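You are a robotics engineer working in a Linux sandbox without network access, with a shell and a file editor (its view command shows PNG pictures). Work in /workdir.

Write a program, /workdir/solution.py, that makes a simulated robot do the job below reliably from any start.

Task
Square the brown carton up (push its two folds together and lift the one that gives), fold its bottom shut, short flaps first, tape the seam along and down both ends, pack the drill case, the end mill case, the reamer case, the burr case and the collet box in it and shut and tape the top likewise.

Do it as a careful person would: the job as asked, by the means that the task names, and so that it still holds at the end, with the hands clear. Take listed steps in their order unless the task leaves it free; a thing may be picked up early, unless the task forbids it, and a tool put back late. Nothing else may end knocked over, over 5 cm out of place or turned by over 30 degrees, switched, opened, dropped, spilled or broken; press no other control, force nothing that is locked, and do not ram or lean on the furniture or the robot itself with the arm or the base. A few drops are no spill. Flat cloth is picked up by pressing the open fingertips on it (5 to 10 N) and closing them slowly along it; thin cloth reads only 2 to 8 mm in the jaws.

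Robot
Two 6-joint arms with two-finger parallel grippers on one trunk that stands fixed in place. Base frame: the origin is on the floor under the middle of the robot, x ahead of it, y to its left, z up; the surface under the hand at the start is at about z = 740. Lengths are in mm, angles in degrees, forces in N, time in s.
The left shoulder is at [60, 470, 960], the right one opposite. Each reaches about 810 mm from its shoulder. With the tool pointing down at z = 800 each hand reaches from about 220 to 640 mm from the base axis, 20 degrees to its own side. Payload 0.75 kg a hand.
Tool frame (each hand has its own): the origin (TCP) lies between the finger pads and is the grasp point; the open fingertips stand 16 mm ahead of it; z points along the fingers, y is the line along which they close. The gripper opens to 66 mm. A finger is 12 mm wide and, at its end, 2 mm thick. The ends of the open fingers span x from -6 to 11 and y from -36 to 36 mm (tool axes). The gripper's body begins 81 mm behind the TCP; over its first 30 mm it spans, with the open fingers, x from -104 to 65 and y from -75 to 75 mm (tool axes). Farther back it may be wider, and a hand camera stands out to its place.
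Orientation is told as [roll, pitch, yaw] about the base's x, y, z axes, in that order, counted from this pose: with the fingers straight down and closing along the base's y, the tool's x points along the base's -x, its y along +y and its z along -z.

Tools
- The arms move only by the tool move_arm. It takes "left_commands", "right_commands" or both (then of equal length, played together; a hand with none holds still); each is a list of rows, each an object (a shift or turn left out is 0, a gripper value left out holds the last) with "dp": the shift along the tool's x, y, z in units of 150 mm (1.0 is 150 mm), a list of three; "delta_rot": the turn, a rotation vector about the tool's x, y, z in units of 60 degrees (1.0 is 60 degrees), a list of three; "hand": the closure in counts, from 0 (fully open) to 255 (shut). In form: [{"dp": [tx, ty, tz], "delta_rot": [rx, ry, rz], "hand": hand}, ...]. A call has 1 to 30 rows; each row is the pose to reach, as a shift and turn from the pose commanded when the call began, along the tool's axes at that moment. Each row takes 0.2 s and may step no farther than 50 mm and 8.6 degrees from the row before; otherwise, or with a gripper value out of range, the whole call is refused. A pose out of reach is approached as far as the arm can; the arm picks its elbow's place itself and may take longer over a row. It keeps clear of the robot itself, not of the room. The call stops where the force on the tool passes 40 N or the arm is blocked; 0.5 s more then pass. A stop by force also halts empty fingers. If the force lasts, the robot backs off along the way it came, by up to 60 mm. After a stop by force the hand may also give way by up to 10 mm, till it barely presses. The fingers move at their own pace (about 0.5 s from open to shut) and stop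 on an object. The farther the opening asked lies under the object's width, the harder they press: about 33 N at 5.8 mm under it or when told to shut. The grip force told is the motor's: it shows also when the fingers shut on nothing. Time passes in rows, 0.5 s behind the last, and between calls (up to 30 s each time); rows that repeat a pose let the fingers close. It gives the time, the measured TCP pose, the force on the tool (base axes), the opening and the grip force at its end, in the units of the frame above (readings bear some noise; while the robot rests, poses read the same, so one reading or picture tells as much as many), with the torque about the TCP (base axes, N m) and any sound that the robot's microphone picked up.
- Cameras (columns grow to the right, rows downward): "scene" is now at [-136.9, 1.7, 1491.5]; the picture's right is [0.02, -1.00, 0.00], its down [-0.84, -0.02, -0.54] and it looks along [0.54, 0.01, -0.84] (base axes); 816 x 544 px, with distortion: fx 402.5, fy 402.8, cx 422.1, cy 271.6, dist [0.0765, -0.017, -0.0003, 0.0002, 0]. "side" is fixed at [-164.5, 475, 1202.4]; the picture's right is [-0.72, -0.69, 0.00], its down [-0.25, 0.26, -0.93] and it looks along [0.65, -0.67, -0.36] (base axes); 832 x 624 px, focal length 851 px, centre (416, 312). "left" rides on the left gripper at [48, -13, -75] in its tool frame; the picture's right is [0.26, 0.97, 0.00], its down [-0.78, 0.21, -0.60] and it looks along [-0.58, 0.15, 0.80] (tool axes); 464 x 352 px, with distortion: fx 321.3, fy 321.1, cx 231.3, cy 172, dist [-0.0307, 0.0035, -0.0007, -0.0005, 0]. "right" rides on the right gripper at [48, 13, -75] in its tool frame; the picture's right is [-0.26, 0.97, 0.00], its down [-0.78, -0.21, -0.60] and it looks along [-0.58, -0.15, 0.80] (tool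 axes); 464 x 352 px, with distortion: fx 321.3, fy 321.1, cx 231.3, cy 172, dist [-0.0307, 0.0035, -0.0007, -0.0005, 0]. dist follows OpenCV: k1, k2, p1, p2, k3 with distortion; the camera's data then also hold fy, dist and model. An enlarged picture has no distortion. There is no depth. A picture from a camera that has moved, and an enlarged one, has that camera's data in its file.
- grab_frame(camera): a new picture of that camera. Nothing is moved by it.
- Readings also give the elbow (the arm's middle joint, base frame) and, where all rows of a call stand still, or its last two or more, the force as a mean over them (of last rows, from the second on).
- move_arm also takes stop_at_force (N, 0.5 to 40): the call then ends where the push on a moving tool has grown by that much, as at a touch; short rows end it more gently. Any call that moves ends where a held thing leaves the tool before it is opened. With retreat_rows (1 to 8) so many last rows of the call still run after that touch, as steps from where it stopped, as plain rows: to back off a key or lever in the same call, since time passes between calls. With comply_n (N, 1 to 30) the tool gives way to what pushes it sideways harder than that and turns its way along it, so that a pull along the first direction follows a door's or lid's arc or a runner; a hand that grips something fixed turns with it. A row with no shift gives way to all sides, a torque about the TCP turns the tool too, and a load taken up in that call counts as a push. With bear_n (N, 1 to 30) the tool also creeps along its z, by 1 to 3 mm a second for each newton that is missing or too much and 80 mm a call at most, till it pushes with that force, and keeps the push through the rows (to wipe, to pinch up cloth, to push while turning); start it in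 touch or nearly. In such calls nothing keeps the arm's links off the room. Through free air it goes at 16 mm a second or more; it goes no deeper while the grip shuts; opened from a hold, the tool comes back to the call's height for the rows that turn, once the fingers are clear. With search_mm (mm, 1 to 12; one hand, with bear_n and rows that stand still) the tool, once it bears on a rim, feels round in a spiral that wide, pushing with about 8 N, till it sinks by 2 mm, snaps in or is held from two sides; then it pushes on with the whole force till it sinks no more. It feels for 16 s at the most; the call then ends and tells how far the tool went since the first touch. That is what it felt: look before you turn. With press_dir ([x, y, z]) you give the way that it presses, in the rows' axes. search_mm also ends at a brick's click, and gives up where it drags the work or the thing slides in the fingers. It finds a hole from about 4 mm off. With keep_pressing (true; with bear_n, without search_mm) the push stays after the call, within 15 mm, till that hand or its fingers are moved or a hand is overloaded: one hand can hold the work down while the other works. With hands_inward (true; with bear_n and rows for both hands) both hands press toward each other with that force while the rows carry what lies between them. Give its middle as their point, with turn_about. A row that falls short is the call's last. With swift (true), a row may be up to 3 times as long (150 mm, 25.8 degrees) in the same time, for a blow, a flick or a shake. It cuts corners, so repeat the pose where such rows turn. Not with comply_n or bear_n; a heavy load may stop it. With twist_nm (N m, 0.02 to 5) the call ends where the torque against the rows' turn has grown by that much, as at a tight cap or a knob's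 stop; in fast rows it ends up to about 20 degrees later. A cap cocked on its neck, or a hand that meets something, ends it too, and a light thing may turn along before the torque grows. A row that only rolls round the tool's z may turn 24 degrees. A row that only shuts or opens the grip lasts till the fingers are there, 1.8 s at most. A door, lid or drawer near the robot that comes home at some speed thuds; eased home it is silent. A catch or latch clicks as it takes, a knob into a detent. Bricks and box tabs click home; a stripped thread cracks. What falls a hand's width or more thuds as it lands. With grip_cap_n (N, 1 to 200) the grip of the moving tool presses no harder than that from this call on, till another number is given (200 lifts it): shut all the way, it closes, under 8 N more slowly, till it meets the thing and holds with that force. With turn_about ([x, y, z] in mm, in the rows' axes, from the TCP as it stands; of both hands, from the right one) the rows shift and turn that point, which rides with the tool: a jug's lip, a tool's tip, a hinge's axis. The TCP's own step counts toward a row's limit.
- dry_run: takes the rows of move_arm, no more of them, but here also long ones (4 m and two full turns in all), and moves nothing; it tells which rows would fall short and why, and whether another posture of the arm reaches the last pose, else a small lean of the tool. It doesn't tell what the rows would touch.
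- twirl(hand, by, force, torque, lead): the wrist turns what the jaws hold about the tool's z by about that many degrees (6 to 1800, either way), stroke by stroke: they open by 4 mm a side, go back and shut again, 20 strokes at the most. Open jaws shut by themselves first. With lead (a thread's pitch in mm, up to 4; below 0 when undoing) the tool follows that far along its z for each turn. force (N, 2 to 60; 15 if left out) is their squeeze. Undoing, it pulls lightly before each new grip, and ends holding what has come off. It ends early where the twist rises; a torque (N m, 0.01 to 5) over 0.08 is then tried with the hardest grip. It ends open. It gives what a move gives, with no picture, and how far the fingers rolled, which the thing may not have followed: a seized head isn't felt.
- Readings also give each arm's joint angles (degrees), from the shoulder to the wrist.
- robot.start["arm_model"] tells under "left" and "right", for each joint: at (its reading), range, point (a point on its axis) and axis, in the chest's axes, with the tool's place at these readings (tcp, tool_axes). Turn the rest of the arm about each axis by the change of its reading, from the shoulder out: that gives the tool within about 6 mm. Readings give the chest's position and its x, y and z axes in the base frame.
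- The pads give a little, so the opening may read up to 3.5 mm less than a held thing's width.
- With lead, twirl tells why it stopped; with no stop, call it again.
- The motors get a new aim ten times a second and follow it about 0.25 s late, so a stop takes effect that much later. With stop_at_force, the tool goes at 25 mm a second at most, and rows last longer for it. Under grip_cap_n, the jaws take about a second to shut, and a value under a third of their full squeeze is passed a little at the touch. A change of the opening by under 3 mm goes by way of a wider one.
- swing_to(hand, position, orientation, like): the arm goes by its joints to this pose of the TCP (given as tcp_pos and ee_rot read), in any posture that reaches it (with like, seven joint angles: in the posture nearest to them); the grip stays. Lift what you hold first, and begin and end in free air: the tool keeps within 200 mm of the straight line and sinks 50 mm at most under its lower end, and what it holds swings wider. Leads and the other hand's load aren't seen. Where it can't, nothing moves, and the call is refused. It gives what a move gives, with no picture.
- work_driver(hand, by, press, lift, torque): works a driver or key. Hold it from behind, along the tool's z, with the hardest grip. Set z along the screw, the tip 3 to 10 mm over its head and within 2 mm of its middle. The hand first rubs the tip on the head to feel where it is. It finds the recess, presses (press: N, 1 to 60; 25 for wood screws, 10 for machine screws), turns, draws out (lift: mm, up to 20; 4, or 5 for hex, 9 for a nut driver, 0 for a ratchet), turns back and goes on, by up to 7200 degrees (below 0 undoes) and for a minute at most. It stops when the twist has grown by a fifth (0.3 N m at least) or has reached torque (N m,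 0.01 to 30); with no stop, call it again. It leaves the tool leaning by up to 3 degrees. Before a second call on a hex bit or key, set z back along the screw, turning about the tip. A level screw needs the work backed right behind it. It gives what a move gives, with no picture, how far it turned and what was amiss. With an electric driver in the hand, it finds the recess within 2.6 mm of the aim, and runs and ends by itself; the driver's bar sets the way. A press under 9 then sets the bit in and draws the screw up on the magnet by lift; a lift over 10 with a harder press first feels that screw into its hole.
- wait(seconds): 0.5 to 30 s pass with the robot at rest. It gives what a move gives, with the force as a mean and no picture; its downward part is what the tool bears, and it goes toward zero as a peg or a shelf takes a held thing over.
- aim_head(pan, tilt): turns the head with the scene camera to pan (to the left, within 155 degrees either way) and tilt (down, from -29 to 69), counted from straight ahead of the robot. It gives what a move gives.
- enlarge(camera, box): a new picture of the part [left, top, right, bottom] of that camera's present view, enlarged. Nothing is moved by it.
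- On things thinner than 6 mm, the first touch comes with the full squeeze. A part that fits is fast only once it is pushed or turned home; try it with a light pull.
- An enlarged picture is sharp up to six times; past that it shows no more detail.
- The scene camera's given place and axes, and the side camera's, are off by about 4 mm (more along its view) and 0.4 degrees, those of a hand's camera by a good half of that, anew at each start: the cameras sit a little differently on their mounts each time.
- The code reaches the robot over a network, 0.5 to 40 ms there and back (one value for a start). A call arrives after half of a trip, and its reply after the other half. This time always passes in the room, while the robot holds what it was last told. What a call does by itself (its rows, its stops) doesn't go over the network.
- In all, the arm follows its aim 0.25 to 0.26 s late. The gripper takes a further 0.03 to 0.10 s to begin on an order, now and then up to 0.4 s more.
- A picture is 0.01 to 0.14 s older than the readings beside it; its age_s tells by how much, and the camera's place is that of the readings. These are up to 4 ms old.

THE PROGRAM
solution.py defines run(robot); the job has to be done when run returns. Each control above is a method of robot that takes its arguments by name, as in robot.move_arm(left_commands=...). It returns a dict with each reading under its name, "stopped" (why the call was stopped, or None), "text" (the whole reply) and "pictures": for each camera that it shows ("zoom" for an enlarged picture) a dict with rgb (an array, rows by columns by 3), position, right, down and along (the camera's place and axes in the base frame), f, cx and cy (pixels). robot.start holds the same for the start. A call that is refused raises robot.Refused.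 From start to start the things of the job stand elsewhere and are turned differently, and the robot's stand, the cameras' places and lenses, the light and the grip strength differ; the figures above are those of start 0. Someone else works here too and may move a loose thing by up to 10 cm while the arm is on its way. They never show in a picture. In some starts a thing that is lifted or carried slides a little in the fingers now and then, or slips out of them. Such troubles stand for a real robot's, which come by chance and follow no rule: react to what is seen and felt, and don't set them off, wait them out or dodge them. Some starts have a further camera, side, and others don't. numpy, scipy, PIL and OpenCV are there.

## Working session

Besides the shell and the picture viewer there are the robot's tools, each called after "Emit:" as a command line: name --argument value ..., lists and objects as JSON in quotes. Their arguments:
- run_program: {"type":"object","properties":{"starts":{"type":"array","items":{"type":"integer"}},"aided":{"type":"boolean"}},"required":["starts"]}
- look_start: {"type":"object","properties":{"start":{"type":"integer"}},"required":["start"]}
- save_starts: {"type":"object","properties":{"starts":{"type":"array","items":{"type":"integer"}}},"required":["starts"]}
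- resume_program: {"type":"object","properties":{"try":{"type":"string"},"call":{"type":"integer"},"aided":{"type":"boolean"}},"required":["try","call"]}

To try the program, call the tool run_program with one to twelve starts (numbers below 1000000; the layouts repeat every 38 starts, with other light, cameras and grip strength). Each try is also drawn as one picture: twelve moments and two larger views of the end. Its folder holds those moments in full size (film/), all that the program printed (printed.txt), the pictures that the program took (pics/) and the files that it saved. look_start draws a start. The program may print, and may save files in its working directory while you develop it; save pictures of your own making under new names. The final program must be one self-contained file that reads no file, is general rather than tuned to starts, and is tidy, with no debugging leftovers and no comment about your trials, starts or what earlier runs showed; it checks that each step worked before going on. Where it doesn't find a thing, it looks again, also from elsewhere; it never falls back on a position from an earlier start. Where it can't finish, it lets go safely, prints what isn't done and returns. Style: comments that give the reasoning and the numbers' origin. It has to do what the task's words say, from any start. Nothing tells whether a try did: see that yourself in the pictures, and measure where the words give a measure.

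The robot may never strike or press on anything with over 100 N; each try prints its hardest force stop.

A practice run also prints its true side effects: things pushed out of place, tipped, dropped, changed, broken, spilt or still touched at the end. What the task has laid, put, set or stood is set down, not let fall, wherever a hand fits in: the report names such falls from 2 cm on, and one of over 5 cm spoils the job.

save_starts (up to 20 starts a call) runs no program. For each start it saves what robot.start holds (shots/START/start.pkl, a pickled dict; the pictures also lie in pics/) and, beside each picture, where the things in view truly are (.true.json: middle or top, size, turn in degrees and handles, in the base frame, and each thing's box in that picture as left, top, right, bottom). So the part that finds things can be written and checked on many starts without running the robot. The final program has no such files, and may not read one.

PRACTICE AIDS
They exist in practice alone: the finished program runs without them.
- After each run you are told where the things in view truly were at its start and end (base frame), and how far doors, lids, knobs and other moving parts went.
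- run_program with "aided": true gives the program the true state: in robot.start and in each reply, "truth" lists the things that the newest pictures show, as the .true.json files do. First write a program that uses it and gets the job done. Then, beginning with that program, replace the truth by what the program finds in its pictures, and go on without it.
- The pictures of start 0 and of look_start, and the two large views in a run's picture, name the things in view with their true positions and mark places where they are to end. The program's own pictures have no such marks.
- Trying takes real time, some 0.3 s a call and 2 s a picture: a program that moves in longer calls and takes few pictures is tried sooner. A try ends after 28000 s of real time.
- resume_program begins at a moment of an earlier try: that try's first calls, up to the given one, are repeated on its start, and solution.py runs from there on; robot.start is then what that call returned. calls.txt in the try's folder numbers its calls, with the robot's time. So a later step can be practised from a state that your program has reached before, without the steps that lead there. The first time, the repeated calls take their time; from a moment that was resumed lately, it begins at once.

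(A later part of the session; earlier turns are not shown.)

View /workdir/view/all0.png

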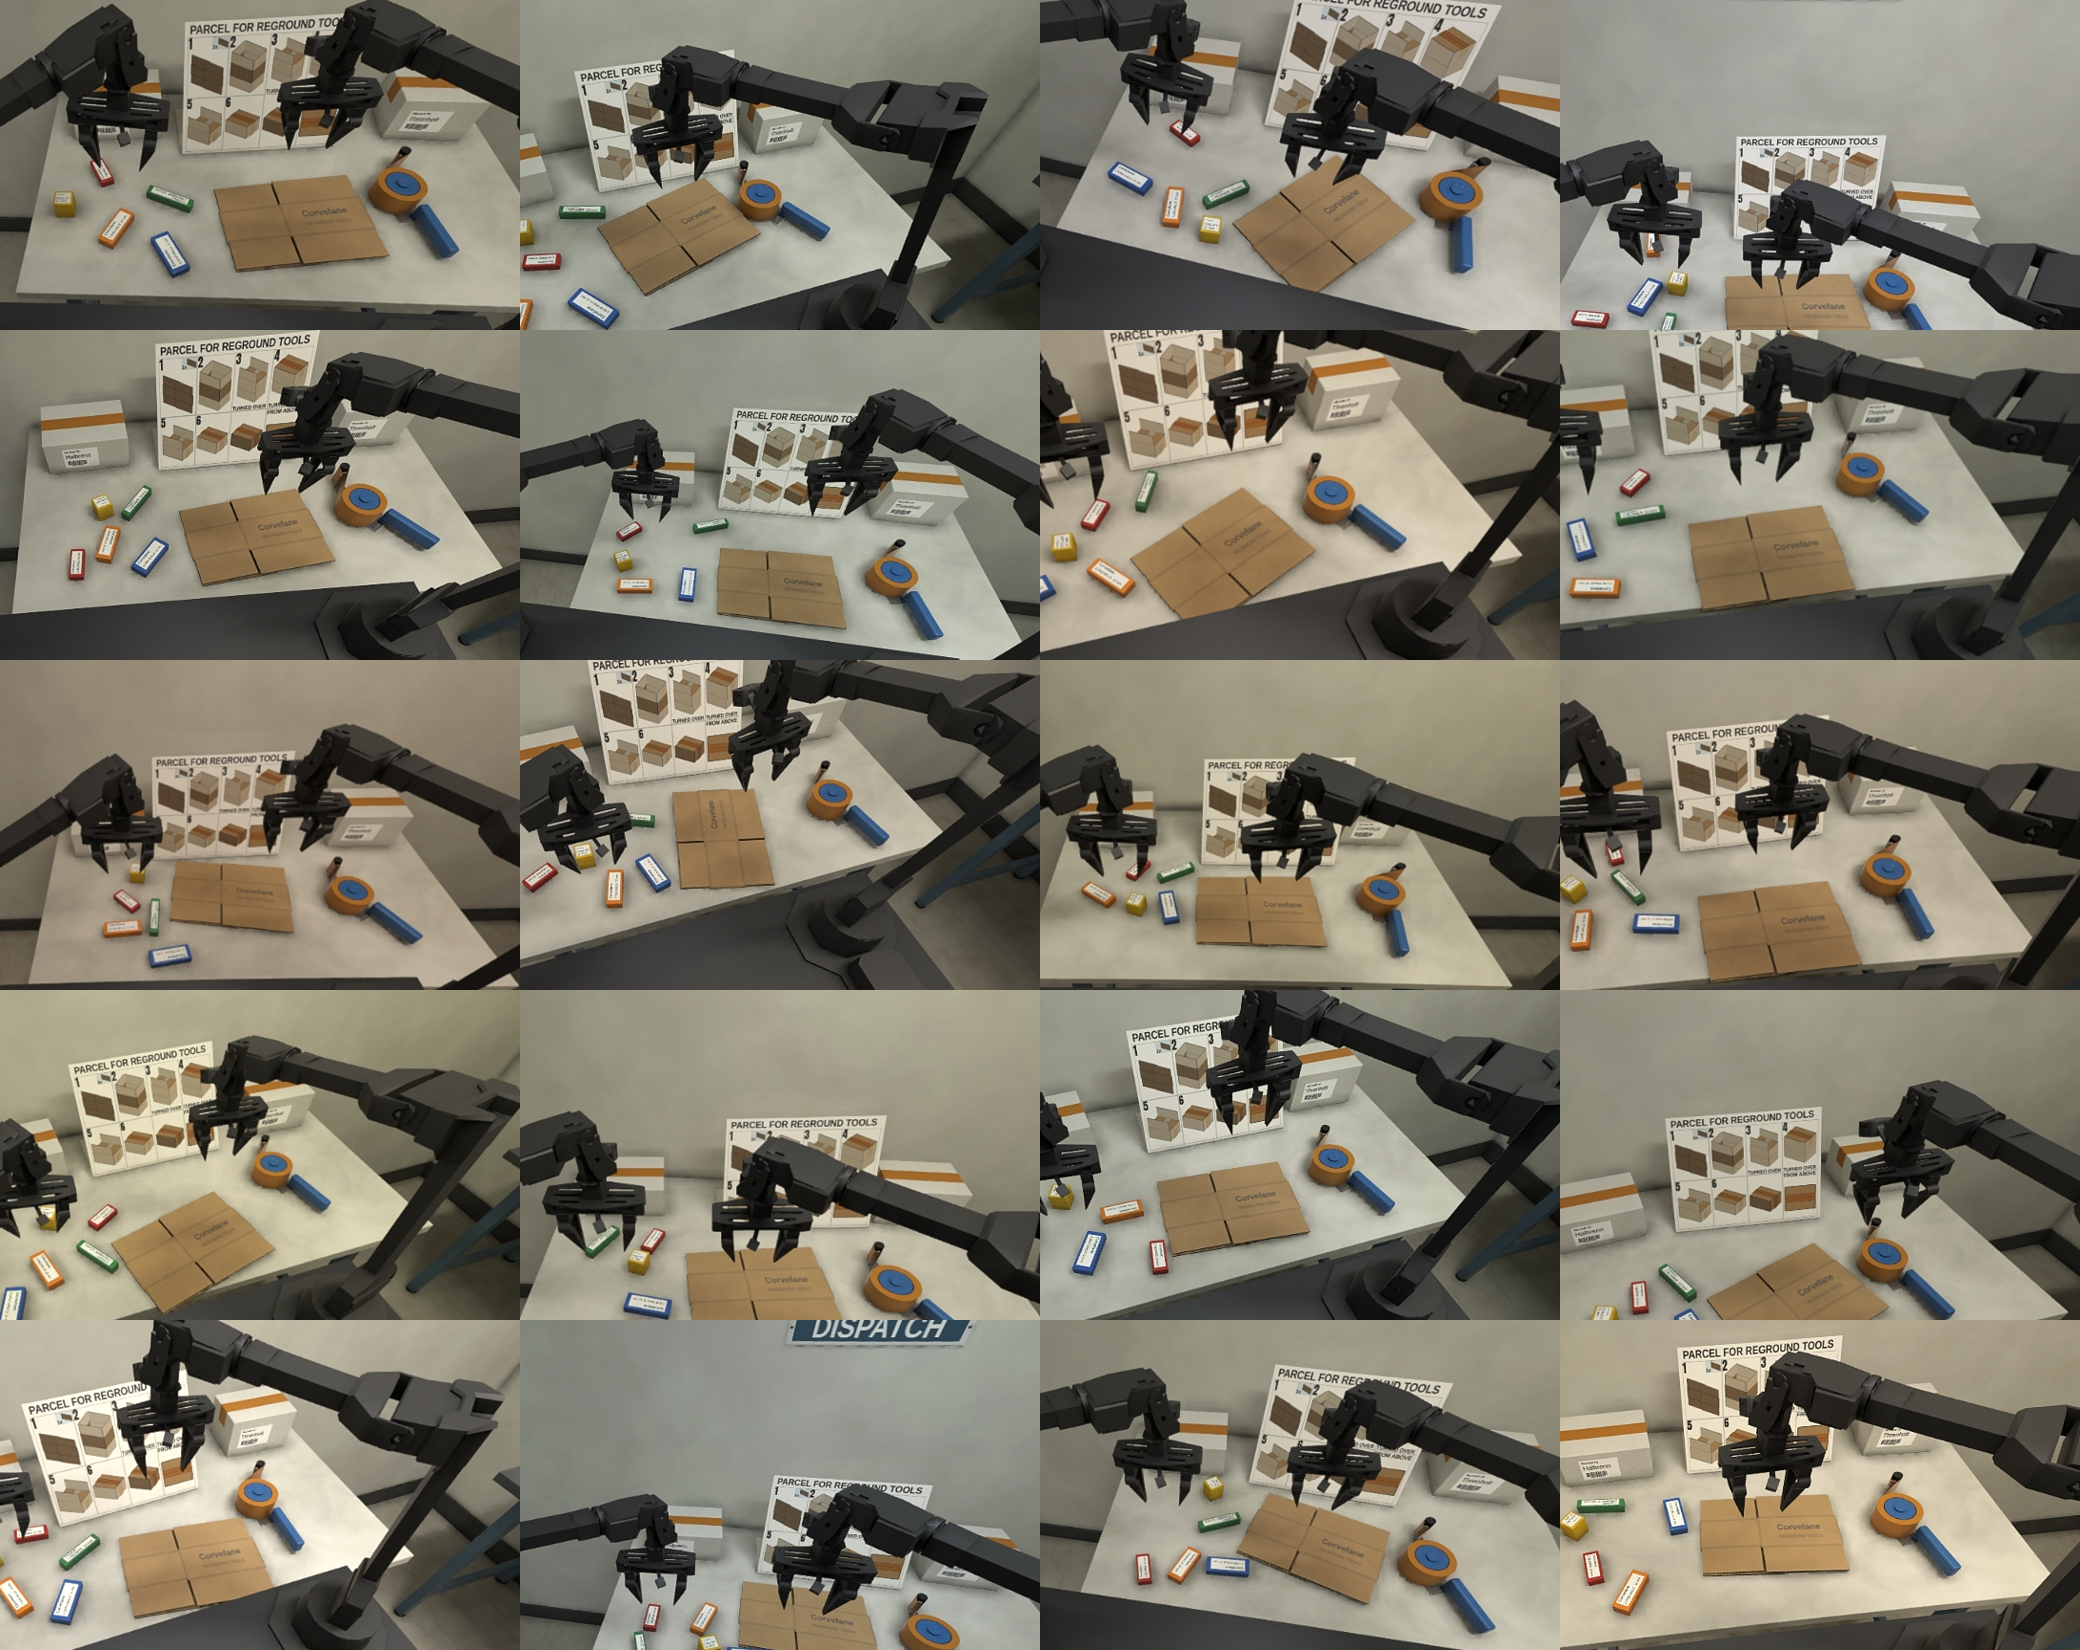

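```bash
cd /workdir; python3 -c "
import json,pickle,glob
for i in range(38):
    d={}
    for f in glob.glob(f'shots/{i}/pics/*.true.json'):
        d.update({x['name']:x for x in json.load(open(f))['things']})
    s=pickle.load(open(f'shots/{i}/start.pkl','rb'))
    c=d.get('brown carton',{})
    print(i,c.get('centre'),c.get('size'),c.get('yaw'),[ (n[:4],d[n]['centre'][:2],d[n]['size']==[110,45,22]) for n in ['drill case','end mill case','reamer case','burr case','collet box'] if n in d], len(s['pictures']), [k for k in d if 'carton' not in k and 'case' not in k and 'collet' not in k], s['head pan, tilt'],s['chest position'], s['pictures']['scene']['position'], s['pictures']['scene']['f'])
"
cat > solution.py <<'E'
import numpy as np
from PIL import Image
def run(robot):
    r=robot.start
    row=lambda dp,h=0:{"dp":list(dp),"delta_rot":[0,0,0],"hand":h}
    r=robot.move_arm(left_commands=[row([0.1*k,0.25*k,-0.05*k]) for k in range(1,7)], right_commands=[row([0.2*k,-0.02*k,-0.1*k]) for k in range(1,7)])
    print(r['text']); print(r.keys(), r['pictures'].keys())
    r=robot.enlarge(camera='scene',box=[450,5,650,165]); print(r['text'])
    r=robot.enlarge(camera='scene',box=[650,140,780,280])
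    r=robot.enlarge(camera='scene',box=[480,160,700,300])
    r=robot.enlarge(camera='side',box=[500,220,720,340])
    r=robot.enlarge(camera='side',box=[140,110,450,370])
    r=robot.enlarge(camera='side',box=[350,290,660,450])
    r=robot.grab_frame(camera='scene'); print(r['text'])
    r=robot.grab_frame(camera='right')
    print(dir(robot))
E
```

```text
0 [445.0, -277.0, 742.0] [200.0, 96.0, 4.0] -82.0 [('dril', [347.0, -48.0], True), ('end ', [417.0, 79.0], False), ('ream', [510.0, -49.0], False), ('burr', [599.0, 130.0], False), ('coll', [475.0, 209.0], False)] 4 [] [1.4, 57.5] [0.1, 0.1, 960.1] [-136.9    1.7 1491.5] 402.5
1 [460.0, -188.0, 742.0] [200.0, 96.0, 4.0] -76.0 [('dril', [316.0, -6.0], True), ('end ', [331.0, 156.0], False), ('ream', [609.0, -37.0], False), ('burr', [479.0, 86.0], False), ('coll', [573.0, 118.0], False)] 4 ['blue tape gun'] [-18.1, 53.2] [0.1, 0.1, 960.1] [-135.9  -23.2 1496.9] 405.5
2 [346.0, -121.0, 742.0] [200.0, 96.0, 4.0] -39.0 [('dril', [403.0, 314.0], True), ('end ', [349.0, 184.0], False), ('ream', [418.0, 69.0], False), ('burr', [589.0, 222.0], False), ('coll', [302.0, 80.0], False)] 4 [] [15.2, 62.5] [-0.2, -0.3, 960.0] [-145.    16.8 1485.6] 384.5
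3 [435.0, -74.0, 742.0] [200.0, 96.0, 4.0] -83.0 [('dril', [443.0, 242.0], True), ('end ', [648.0, 266.0], False), ('ream', [330.0, 166.0], False), ('burr', [357.0, 362.0], False), ('coll', [486.0, 162.0], False)] 4 [] [6.9, 46.1] [0.0, 0.0, 959.9] [-126.3    9.7 1506.6] 371.9
4 [389.0, -263.0, 742.0] [200.0, 96.0, 4.0] -84.0 [('dril', [349.0, -57.0], True), ('end ', [398.0, 50.0], False), ('ream', [533.0, -36.0], False), ('burr', [344.0, 133.0], False), ('coll', [515.0, 60.0], False)] 4 [] [-5.0, 61.7] [0.1, 0.2, 960.1] [-142.    -5.6 1486.5] 357.2
5 [385.0, -185.0, 742.0] [200.0, 96.0, 4.0] -90.0 [('dril', [345.0, 5.0], True), ('end ', [316.0, 162.0], False), ('ream', [591.0, -49.0], False), ('burr', [532.0, 224.0], False), ('coll', [395.0, 214.0], False)] 4 [] [7.7, 57.9] [-0.2, -0.0, 960.2] [-138.     9.4 1491. ] 304.4
6 [327.0, -155.0, 742.0] [200.0, 96.0, 4.0] -66.0 [('dril', [352.0, 212.0], True), ('end ', [355.0, 33.0], False), ('ream', [587.0, -93.0], False), ('burr', [543.0, 42.0], False), ('coll', [450.0, 121.0], False)] 4 [] [-14.0, 59.6] [-0.1, -0.1, 960.1] [-141.3  -16.3 1488.9] 415.6
7 [360.0, -145.0, 742.0] [200.0, 96.0, 4.0] -88.0 [('dril', [458.0, 216.0], True), ('end ', [317.0, 180.0], False), ('ream', [515.0, 71.0], False), ('burr', [631.0, 80.0], False), ('coll', [612.0, 310.0], False)] 4 ['blue tape gun'] [-7.7, 59.9] [-0.1, 0.2, 959.9] [-140.2   -9.1 1488.6] 394.1
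8 [514.0, -201.0, 742.0] [200.0, 96.0, 4.0] -99.0 [('dril', [285.0, -77.0], True), ('end ', [375.0, 50.0], False), ('ream', [413.0, -42.0], False), ('burr', [476.0, 41.0], False), ('coll', [578.0, 6.0], False)] 4 [] [-1.4, 54.2] [-0.1, 0.0, 959.9] [-133.3   -1.7 1495.6] 332.2
9 [379.0, -353.0, 742.0] [200.0, 96.0, 4.0] -15.0 [('dril', [381.0, -153.0], True), ('end ', [363.0, -45.0], False), ('ream', [576.0, -154.0], False), ('burr', [456.0, 132.0], False), ('coll', [478.0, 7.0], False)] 4 [] [-17.5, 61.4] [-0.1, -0.0, 959.9] [-144.4  -19.7 1486.9] 356.2
10 [471.0, -113.0, 742.0] [200.0, 96.0, 4.0] -91.0 [('dril', [468.0, 66.0], True), ('end ', [513.0, 278.0], False), ('ream', [606.0, 50.0], False), ('burr', [622.0, 170.0], False), ('coll', [467.0, 159.0], False)] 4 [] [1.1, 53.4] [-0.1, -0.1, 960.1] [-132.5    1.5 1496.7] 344.7
11 [358.0, -149.0, 742.0] [200.0, 96.0, 4.0] -89.0 [('dril', [397.0, 59.0], True), ('end ', [397.0, 236.0], False), ('ream', [520.0, 131.0], False), ('burr', [654.0, 170.0], False), ('coll', [516.0, 266.0], False)] 4 [] [-5.6, 54.3] [-0.1, 0.1, 960.0] [-133.9   -7.2 1495.5] 390.2
12 [361.0, -253.0, 742.0] [200.0, 96.0, 4.0] -76.0 [('dril', [337.0, 134.0], True), ('end ', [420.0, 43.0], False), ('ream', [420.0, -83.0], False), ('burr', [546.0, -131.0], False), ('coll', [576.0, 10.0], False)] 4 [] [-18.7, 52.7] [-0.2, -0.1, 959.9] [-135.7  -24.1 1497.5] 379.1
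13 [478.0, -107.0, 742.0] [200.0, 96.0, 4.0] -84.0 [('dril', [403.0, 89.0], True), ('end ', [324.0, 167.0], False), ('ream', [610.0, 237.0], False), ('burr', [625.0, 97.0], False), ('coll', [530.0, 125.0], False)] 4 [] [4.0, 46.8] [0.0, 0.1, 959.8] [-126.6    5.6 1505.6] 396.0
14 [455.0, -245.0, 742.0] [200.0, 96.0, 4.0] -96.0 [('dril', [406.0, 50.0], True), ('end ', [505.0, -48.0], False), ('ream', [535.0, 193.0], False), ('burr', [346.0, -102.0], False), ('coll', [589.0, 91.0], False)] 4 [] [-17.4, 55.8] [0.1, 0.0, 960.0] [-137.9  -21.6 1492.9] 397.4
15 [345.0, -305.0, 742.0] [200.0, 96.0, 4.0] -73.0 [('dril', [347.0, -126.0], True), ('end ', [320.0, 48.0], False), ('ream', [494.0, -118.0], False), ('burr', [475.0, -22.0], False), ('coll', [421.0, 61.0], False)] 4 ['blue tape gun'] [-15.1, 45.7] [0.0, -0.0, 959.9] [-128.2  -21.3 1507.2] 415.2
16 None None None [('dril', [339.0, 3.0], True), ('end ', [390.0, 116.0], False), ('ream', [473.0, -60.0], False), ('burr', [575.0, 49.0], False), ('coll', [511.0, 161.0], False)] 4 [] [-18.8, 55.6] [-0.0, 0.0, 959.9] [-138.7  -23.3 1493.9] 385.6
17 [530.0, -196.0, 742.0] [200.0, 96.0, 4.0] -93.0 [('dril', [374.0, -119.0], True), ('end ', [479.0, 5.0], False), ('ream', [341.0, 156.0], False), ('burr', [461.0, 152.0], False), ('coll', [378.0, -15.0], False)] 4 [] [9.3, 45.1] [0.0, 0.1, 960.0] [-126.    13.2 1508.1] 352.9
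18 None None None [('dril', [352.0, -23.0], True), ('end ', [338.0, 89.0], False), ('ream', [495.0, 15.0], False), ('burr', [310.0, 193.0], False), ('coll', [612.0, 48.0], False)] 4 [] [9.5, 59.3] [-0.2, -0.1, 960.0] [-139.9   11.2 1489.3] 351.4
19 [500.0, -180.0, 742.0] [200.0, 96.0, 4.0] -95.0 [('dril', [576.0, -22.0], True), ('end ', [355.0, 96.0], False), ('ream', [633.0, 168.0], False), ('burr', [435.0, 183.0], False), ('coll', [559.0, 231.0], False)] 4 [] [-7.2, 56.1] [0.0, 0.1, 960.1] [-135.9   -9.  1493.2] 406.4
20 [437.0, -156.0, 742.0] [200.0, 96.0, 4.0] -130.0 [('dril', [482.0, 215.0], True), ('end ', [334.0, 293.0], False), ('ream', [476.0, 65.0], False), ('burr', [322.0, 144.0], False), ('coll', [603.0, 226.0], False)] 4 [] [-3.2, 45.7] [0.1, -0.1, 959.9] [-125.5   -4.5 1507.2] 371.2
21 [370.0, -142.0, 742.0] [200.0, 96.0, 4.0] -47.0 [('dril', [401.0, 183.0], True), ('end ', [579.0, 344.0], False), ('ream', [350.0, 76.0], False), ('burr', [559.0, 101.0], False), ('coll', [603.0, 227.0], False)] 4 [] [-8.7, 44.7] [0.0, 0.0, 960.0] [-125.4  -12.4 1508.6] 301.7
22 [368.0, -93.0, 742.0] [200.0, 96.0, 4.0] -61.0 [('dril', [364.0, 111.0], True), ('end ', [534.0, 304.0], False), ('ream', [525.0, 158.0], False), ('burr', [369.0, 302.0], False), ('coll', [563.0, -25.0], False)] 4 [] [2.6, 45.5] [-0.0, 0.0, 960.0] [-125.2    3.7 1507.5] 397.0
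23 [482.0, -287.0, 742.0] [200.0, 96.0, 4.0] -72.0 [('dril', [466.0, 29.0], True), ('end ', [332.0, 48.0], False), ('ream', [633.0, -132.0], False), ('burr', [388.0, 155.0], False), ('coll', [432.0, -60.0], False)] 4 [] [-16.2, 45.7] [-0.1, 0.0, 960.1] [-128.6  -22.8 1507.1] 314.0
24 [379.0, -126.0, 742.0] [200.0, 96.0, 4.0] -75.0 [('dril', [471.0, 42.0], True), ('end ', [327.0, 98.0], False), ('ream', [579.0, 182.0], False), ('burr', [572.0, 24.0], False), ('coll', [444.0, 195.0], False)] 4 [] [-5.4, 45.8] [0.1, 0.1, 960.0] [-125.8   -7.6 1507. ] 327.5
25 [410.0, -272.0, 742.0] [200.0, 96.0, 4.0] -63.0 [('dril', [365.0, -93.0], True), ('end ', [362.0, 71.0], False), ('ream', [638.0, -217.0], False), ('burr', [477.0, -64.0], False), ('coll', [502.0, 147.0], False)] 4 [] [-2.0, 57.2] [-0.0, -0.1, 959.9] [-136.7   -2.4 1491.8] 390.2
26 [468.0, -145.0, 742.0] [200.0, 96.0, 4.0] -90.0 [('dril', [639.0, 294.0], True), ('end ', [322.0, 185.0], False), ('ream', [502.0, 188.0], False), ('burr', [587.0, 70.0], False), ('coll', [451.0, 97.0], False)] 4 [] [9.1, 45.7] [0.0, 0.1, 959.8] [-126.4   12.8 1507.2] 362.8
27 None None None [('dril', [468.0, 291.0], True), ('end ', [385.0, 46.0], False), ('ream', [549.0, 44.0], False), ('burr', [581.0, 160.0], False), ('coll', [283.0, -54.0], False)] 4 [] [11.5, 60.7] [-0.0, -0.2, 959.8] [-141.9   13.2 1487.7] 338.1
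28 [401.0, -328.0, 742.0] [200.0, 96.0, 4.0] -126.0 [('dril', [409.0, -96.0], True), ('end ', [360.0, 99.0], False), ('ream', [611.0, -116.0], False), ('burr', [477.0, 71.0], False), ('coll', [291.0, -50.0], False)] 4 ['leaflet'] [-29.1, 50.5] [-0.0, 0.0, 960.0] [-139.4  -37.5 1500.6] 326.3
29 [382.0, -247.0, 742.0] [200.0, 96.0, 4.0] -58.0 [('dril', [355.0, -1.0], True), ('end ', [579.0, 192.0], False), ('ream', [368.0, 128.0], False), ('burr', [661.0, -106.0], False), ('coll', [529.0, 42.0], False)] 4 [] [-11.6, 57.6] [0.0, -0.1, 960.1] [-138.4  -14.1 1491.4] 415.3
30 [346.0, -267.0, 742.0] [200.0, 96.0, 4.0] 1.0 [('dril', [545.0, 26.0], True), ('end ', [364.0, 46.0], False), ('ream', [518.0, -73.0], False), ('burr', [362.0, 187.0], False), ('coll', [491.0, 140.0], False)] 4 [] [-15.0, 47.1] [0.1, 0.0, 959.8] [-129.4  -20.8 1505.2] 350.6
31 [433.0, -295.0, 742.0] [200.0, 96.0, 4.0] -98.0 [('dril', [343.0, -20.0], True), ('end ', [351.0, 104.0], False), ('ream', [366.0, -99.0], False), ('burr', [487.0, -29.0], False), ('coll', [534.0, 110.0], False)] 4 [] [-5.3, 56.3] [-0.1, -0.1, 960.0] [-135.9   -6.7 1492.9] 383.2
32 [456.0, -259.0, 742.0] [200.0, 96.0, 4.0] -106.0 [('dril', [329.0, -58.0], True), ('end ', [413.0, 179.0], False), ('ream', [626.0, -161.0], False), ('burr', [564.0, 140.0], False), ('coll', [546.0, -20.0], False)] 4 [] [-13.2, 49.0] [0.0, 0.0, 960.0] [-130.3  -18.  1502.6] 415.4
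33 [350.0, -165.0, 742.0] [200.0, 96.0, 4.0] -72.0 [('dril', [524.0, 59.0], True), ('end ', [353.0, 167.0], False), ('ream', [464.0, 309.0], False), ('burr', [465.0, 164.0], False), ('coll', [617.0, 144.0], False)] 4 [] [9.0, 48.6] [0.1, 0.0, 960.1] [-128.9   12.4 1503.1] 414.3
34 [416.0, -64.0, 742.0] [200.0, 96.0, 4.0] -77.0 [('dril', [472.0, 144.0], True), ('end ', [502.0, 323.0], False), ('ream', [638.0, 231.0], False), ('burr', [320.0, 191.0], False), ('coll', [614.0, 320.0], False)] 4 [] [12.9, 42.7] [-0.1, -0.1, 960.0] [-125.1   18.7 1511.5] 352.0
35 [467.0, -72.0, 742.0] [200.0, 96.0, 4.0] -70.0 [('dril', [454.0, 86.0], True), ('end ', [429.0, 178.0], False), ('ream', [623.0, 63.0], False), ('burr', [584.0, 307.0], False), ('coll', [305.0, 149.0], False)] 4 [] [-9.0, 58.8] [0.0, -0.1, 960.0] [-139.1  -10.8 1489.9] 303.9
36 [458.0, -350.0, 742.0] [200.0, 96.0, 4.0] 16.0 [('dril', [452.0, -78.0], True), ('end ', [599.0, 113.0], False), ('ream', [488.0, 90.0], False), ('burr', [330.0, 1.0], False), ('coll', [316.0, -109.0], False)] 4 ['blue tape gun'] [-20.4, 48.0] [0.3, 0.1, 960.0] [-132.4  -27.8 1503.9] 378.4
37 [453.0, -214.0, 742.0] [200.0, 96.0, 4.0] -67.0 [('dril', [428.0, -54.0], True), ('end ', [340.0, 44.0], False), ('ream', [616.0, -70.0], False), ('burr', [532.0, 69.0], False), ('coll', [426.0, 202.0], False)] 4 [] [3.6, 62.1] [-0.1, -0.0, 960.1] [-142.3    4.  1486.1] 324.0
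```

Emit:
run_program --starts '[0]' --aided true

```text
start 0: the program ran to its end; ended at 2 s after 9 calls; force stops 0; side effects: none; picture: runs/003_start0/film.png
truly, at the start (base frame, mm): brown carton middle [445.0, -277.0, 742.0], turned -82.0 degrees; drill case middle [347.0, -48.0, 751.0], turned 27.0 degrees; brown carton inside top [404.0, -283.0, 818.0], turned -82.0 degrees; end mill case middle [417.0, 79.0, 752.0], turned -27.0 degrees; reamer case middle [510.0, -49.0, 753.0], turned 66.0 degrees; burr case middle [599.0, 130.0, 750.0], turned 26.0 degrees; collet box middle [475.0, 209.0, 764.0], turned -87.0 degrees; brown carton left wall middle [442.0, -252.0, 748.0], turned to 2.0 degrees (shut 90.0, open 0.0); brown carton left bottom flap middle [360.0, -264.0, 748.0], turned to 0.0 degrees (shut 90.0, open 0.0); brown carton front bottom flap middle [360.0, -289.0, 742.0], turned to 0.0 degrees (shut 90.0, open 0.0); brown carton left top flap middle [523.0, -241.0, 748.0], turned to 0.0 degrees (shut 90.0, open 0.0); brown carton front top flap middle [531.0, -265.0, 742.0], turned to 0.0 degrees (shut 90.0, open 0.0); brown carton back wall middle [466.0, -426.0, 751.0], turned to 178.0 degrees (shut 90.0, open 0.0); brown carton back bottom flap middle [381.0, -438.0, 751.0], turned to 0.0 degrees (shut 90.0, open 0.0); brown carton back top flap middle [552.0, -414.0, 751.0], turned to 0.0 degrees (shut 90.0, open 0.0); brown carton right bottom flap middle [388.0, -462.0, 744.0], turned to -0.0 degrees (shut 90.0, open 0.0)
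truly, at the end (base frame, mm): brown carton middle [445.0, -277.0, 742.0], turned -82.0 degrees; drill case middle [347.0, -48.0, 751.0], turned 27.0 degrees; brown carton inside top [404.0, -283.0, 818.0], turned -82.0 degrees; end mill case middle [417.0, 79.0, 752.0], turned -27.0 degrees; reamer case middle [510.0, -49.0, 753.0], turned 66.0 degrees; burr case middle [599.0, 130.0, 750.0], turned 26.0 degrees; collet box middle [475.0, 209.0, 764.0], turned -87.0 degrees; brown carton left bottom flap middle [360.0, -264.0, 748.0], turned to 0.0 degrees (shut 90.0, open 0.0); brown carton front bottom flap middle [360.0, -289.0, 742.0], turned to 0.0 degrees (shut 90.0, open 0.0); brown carton back bottom flap middle [381.0, -438.0, 751.0], turned to 0.0 degrees (shut 90.0, open 0.0); brown carton left wall middle [442.0, -252.0, 748.0], turned to 2.0 degrees (shut 90.0, open 0.0); brown carton right bottom flap middle [388.0, -462.0, 744.0], turned to -0.0 degrees (shut 90.0, open 0.0); brown carton back wall middle [466.0, -426.0, 751.0], turned to 178.0 degrees (shut 90.0, open 0.0); brown carton left top flap middle [523.0, -241.0, 748.0], turned to 0.0 degrees (shut 90.0, open 0.0)
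truly, parts that move: brown carton left wall turns from 90 (shut) to 0 (open) degrees: 2 at the start, 2 to 2 on the way, 2 at the end; brown carton left bottom flap turns from 90 (shut) to 0 (open) degrees: 0 at the start, 0 to 0 on the way, 0 at the end; brown carton front bottom flap turns from 90 (shut) to 0 (open) degrees: 0 at the start, 0 to 0 on the way, 0 at the end; brown carton left top flap turns from 90 (shut) to 0 (open) degrees: 0 at the start, 0 to 0 on the way, 0 at the end; brown carton front top flap turns from 90 (shut) to 0 (open) degrees: 0 at the start, 0 to 0 on the way, 0 at the end; brown carton back wall turns from 90 (shut) to 0 (open) degrees: 178 at the start, 178 to 178 on the way, 178 at the end; brown carton back bottom flap turns from 90 (shut) to 0 (open) degrees: 0 at the start, 0 to 0 on the way, 0 at the end; brown carton back top flap turns from 90 (shut) to 0 (open) degrees: 0 at the start, 0 to 0 on the way, 0 at the end
clock: 1.8
left_tcp_pos: [261.7, 269.9, 1078.6]
left_ee_rot: [0.3, 0.4, -0.2]
left_ft_force: [2.7, -3.0, 1.9]
left_torque: [-0.11, -0.07, 0.03]
left_gripper_width: 66.0
left_gripper_force: 0.1
left_joint angles: [44.8, -13.8, 0.0, 101.4, 0.1, 93.0, 44.5]
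left_elbow: [48.8, 478.8, 1266.0]
right_tcp_pos: [255.4, -302.8, 1102.9]
right_ee_rot: [-0.2, 0.3, 0.2]
right_ft_force: [2.7, 2.2, 1.9]
right_torque: [0.07, -0.13, 0.0]
right_gripper_width: 66.1
right_gripper_force: 0.1
right_joint angles: [40.5, -18.6, 0.0, 101.0, 0.1, 98.0, 40.3]
right_elbow: [30.2, -493.7, 1263.4]
left joints allow a turn about the tool's z of: [220.0, -130.0]
right joints allow a turn about the tool's z of: [130.0, -210.0]
chest position: [0.1, 0.1, 960.1]
chest axes: [[1.0, 0.0, 0.0], [0.0, 1.0, 0.0], [0.0, 0.0, 1.0]]
head pan, tilt: [1.4, 57.5]
dict_keys(['stopped', 'text', 'clock', 'left_tcp_pos', 'left_ee_rot', 'left_ft_force', 'left_torque', 'left_gripper_width', 'left_gripper_force', 'left_joint angles', 'left_elbow', 'right_tcp_pos', 'right_ee_rot', 'right_ft_force', 'right_torque', 'right_gripper_width', 'right_gripper_force', 'right_joint angles', 'right_elbow', "left joints allow a turn about the tool's z of", "right joints allow a turn about the tool's z of", 'chest position', 'chest axes', 'head pan, tilt', 'truth', 'pictures']) dict_keys([])
3.50 times; it has an f, cx and cy of its own
taken
['Refused', '__class__', '__delattr__', '__dict__', '__dir__', '__doc__', '__eq__', '__firstlineno__', '__format__', '__ge__', '__getattr__', '__getattribute__', '__getstate__', '__gt__', '__hash__', '__init__', '__init_subclass__', '__le__', '__lt__', '__module__', '__ne__', '__new__', '__reduce__', '__reduce_ex__', '__repr__', '__setattr__', '__sizeof__', '__static_attributes__', '__str__', '__subclasshook__', '__weakref__', '_answer', '_n', 'start']
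```

```bash
cd /workdir; ls -R runs/003_start0; cat runs/003_start0/calls.txt; grep -h -o '{"name": "blue tape gun[^}]*}' shots/*/pics/*.true.json;  grep -h -o '{"name": "leaflet[^}]*}' shots/*/pics/*.true.json
```

```text
runs/003_start0:
calls.txt
film
film.png
pics
printed.txt
solution.py

runs/003_start0/film:
00_0s.png
01_0s.png
02_0s.png
03_2s.png
04_2s.png
05_2s.png
06_2s.png
07_2s.png
08_2s.png
09_2s.png
10_2s.png
11_2s.png

runs/003_start0/pics:
000_left.json
000_left.png
000_right.json
000_right.png
000_scene.json
000_scene.png
000_side.json
000_side.png
002_zoom.json
002_zoom.png
003_zoom.json
003_zoom.png
004_zoom.json
004_zoom.png
005_zoom.json
005_zoom.png
006_zoom.json
006_zoom.png
007_zoom.json
007_zoom.png
008_scene.json
008_scene.png
009_right.json
009_right.png
1 1.8 s move_arm
2 1.8 s enlarge
3 1.9 s enlarge
4 1.9 s enlarge
5 1.9 s enlarge
6 1.9 s enlarge
7 2.0 s enlarge
8 2.0 s grab_frame
9 2.0 s grab_frame
{"name": "blue tape gun", "centre": [466.0, -519.0, 769.0], "size": [307.0, 125.0, 58.0], "yaw": 26.0, "tilt": 0, "foot_top_z": [740.0, 798.0], "handles": [[390.0, -575.0, 769.0]]}
{"name": "blue tape gun", "centre": [466.0, -519.0, 769.0], "size": [307.0, 125.0, 58.0], "yaw": 26.0, "tilt": 0, "foot_top_z": [740.0, 798.0], "handles": [[390.0, -575.0, 769.0]], "box": [-9, 115, 87, 192]}
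{"name": "blue tape gun", "centre": [466.0, -519.0, 769.0], "size": [307.0, 125.0, 58.0], "yaw": 26.0, "tilt": 0, "foot_top_z": [740.0, 798.0], "handles": [[390.0, -575.0, 769.0]], "box": [497, 166, 597, 250]}
{"name": "blue tape gun", "centre": [466.0, -519.0, 769.0], "size": [307.0, 125.0, 58.0], "yaw": 26.0, "tilt": 0, "foot_top_z": [740.0, 798.0], "handles": [[390.0, -575.0, 769.0]], "box": [432, 264, 585, 303]}
{"name": "blue tape gun", "centre": [385.0, -641.0, 769.0], "size": [307.0, 125.0, 58.0], "yaw": 7.0, "tilt": 0, "foot_top_z": [740.0, 798.0], "handles": [[294.0, -669.0, 769.0]]}
{"name": "blue tape gun", "centre": [385.0, -641.0, 769.0], "size": [307.0, 125.0, 58.0], "yaw": 7.0, "tilt": 0, "foot_top_z": [740.0, 798.0], "handles": [[294.0, -669.0, 769.0]], "box": [22, -9, 197, 224]}
{"name": "blue tape gun", "centre": [385.0, -641.0, 769.0], "size": [307.0, 125.0, 58.0], "yaw": 7.0, "tilt": 0, "foot_top_z": [740.0, 798.0], "handles": [[294.0, -669.0, 769.0]], "box": [580, 237, 685, 346]}
{"name": "blue tape gun", "centre": [385.0, -641.0, 769.0], "size": [307.0, 125.0, 58.0], "yaw": 7.0, "tilt": 0, "foot_top_z": [740.0, 798.0], "handles": [[294.0, -669.0, 769.0]], "box": [494, 476, 775, 624]}
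{"name": "blue tape gun", "centre": [455.0, -646.0, 769.0], "size": [307.0, 125.0, 58.0], "yaw": 8.0, "tilt": 0, "foot_top_z": [740.0, 798.0], "handles": [[365.0, -676.0, 769.0]]}
{"name": "blue tape gun", "centre": [455.0, -646.0, 769.0], "size": [307.0, 125.0, 58.0], "yaw": 8.0, "tilt": 0, "foot_top_z": [740.0, 798.0], "handles": [[365.0, -676.0, 769.0]], "box": [-9, 109, 80, 201]}
{"name": "blue tape gun", "centre": [455.0, -646.0, 769.0], "size": [307.0, 125.0, 58.0], "yaw": 8.0, "tilt": 0, "foot_top_z": [740.0, 798.0], "handles": [[365.0, -676.0, 769.0]], "box": [524, 200, 609, 283]}
{"name": "blue tape gun", "centre": [455.0, -646.0, 769.0], "size": [307.0, 125.0, 58.0], "yaw": 8.0, "tilt": 0, "foot_top_z": [740.0, 798.0], "handles": [[365.0, -676.0, 769.0]], "box": [638, 495, 832, 624]}
{"name": "blue tape gun", "centre": [534.0, -526.0, 769.0], "size": [307.0, 125.0, 58.0], "yaw": 25.0, "tilt": 0, "foot_top_z": [740.0, 798.0], "handles": [[456.0, -582.0, 769.0]]}
{"name": "blue tape gun", "centre": [534.0, -526.0, 769.0], "size": [307.0, 125.0, 58.0], "yaw": 25.0, "tilt": 0, "foot_top_z": [740.0, 798.0], "handles": [[456.0, -582.0, 769.0]], "box": [5, 204, 71, 273]}
{"name": "blue tape gun", "centre": [534.0, -526.0, 769.0], "size": [307.0, 125.0, 58.0], "yaw": 25.0, "tilt": 0, "foot_top_z": [740.0, 798.0], "handles": [[456.0, -582.0, 769.0]], "box": [558, 105, 659, 203]}
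{"name": "blue tape gun", "centre": [534.0, -526.0, 769.0], "size": [307.0, 125.0, 58.0], "yaw": 25.0, "tilt": 0, "foot_top_z": [740.0, 798.0], "handles": [[456.0, -582.0, 769.0]], "box": [335, 204, 509, 252]}
{"name": "leaflet", "centre": [750.0, -301.0, 873.0], "size": [420.0, 193.0, 265.0], "yaw": -90.0, "tilt": 0, "foot_top_z": [740.0, 1005.0], "box": [9, 185, 112, 356]}
{"name": "leaflet", "centre": [750.0, -301.0, 873.0], "size": [420.0, 193.0, 265.0], "yaw": -90.0, "tilt": 0, "foot_top_z": [740.0, 1005.0], "box": [167, 196, 471, 356]}
{"name": "leaflet", "centre": [750.0, -301.0, 873.0], "size": [420.0, 193.0, 265.0], "yaw": -90.0, "tilt": 0, "foot_top_z": [740.0, 1005.0], "box": [275, 110, 432, 247]}
{"name": "leaflet", "centre": [750.0, -301.0, 873.0], "size": [420.0, 193.0, 265.0], "yaw": -90.0, "tilt": 0, "foot_top_z": [740.0, 1005.0], "box": [101, 116, 427, 371]}
```

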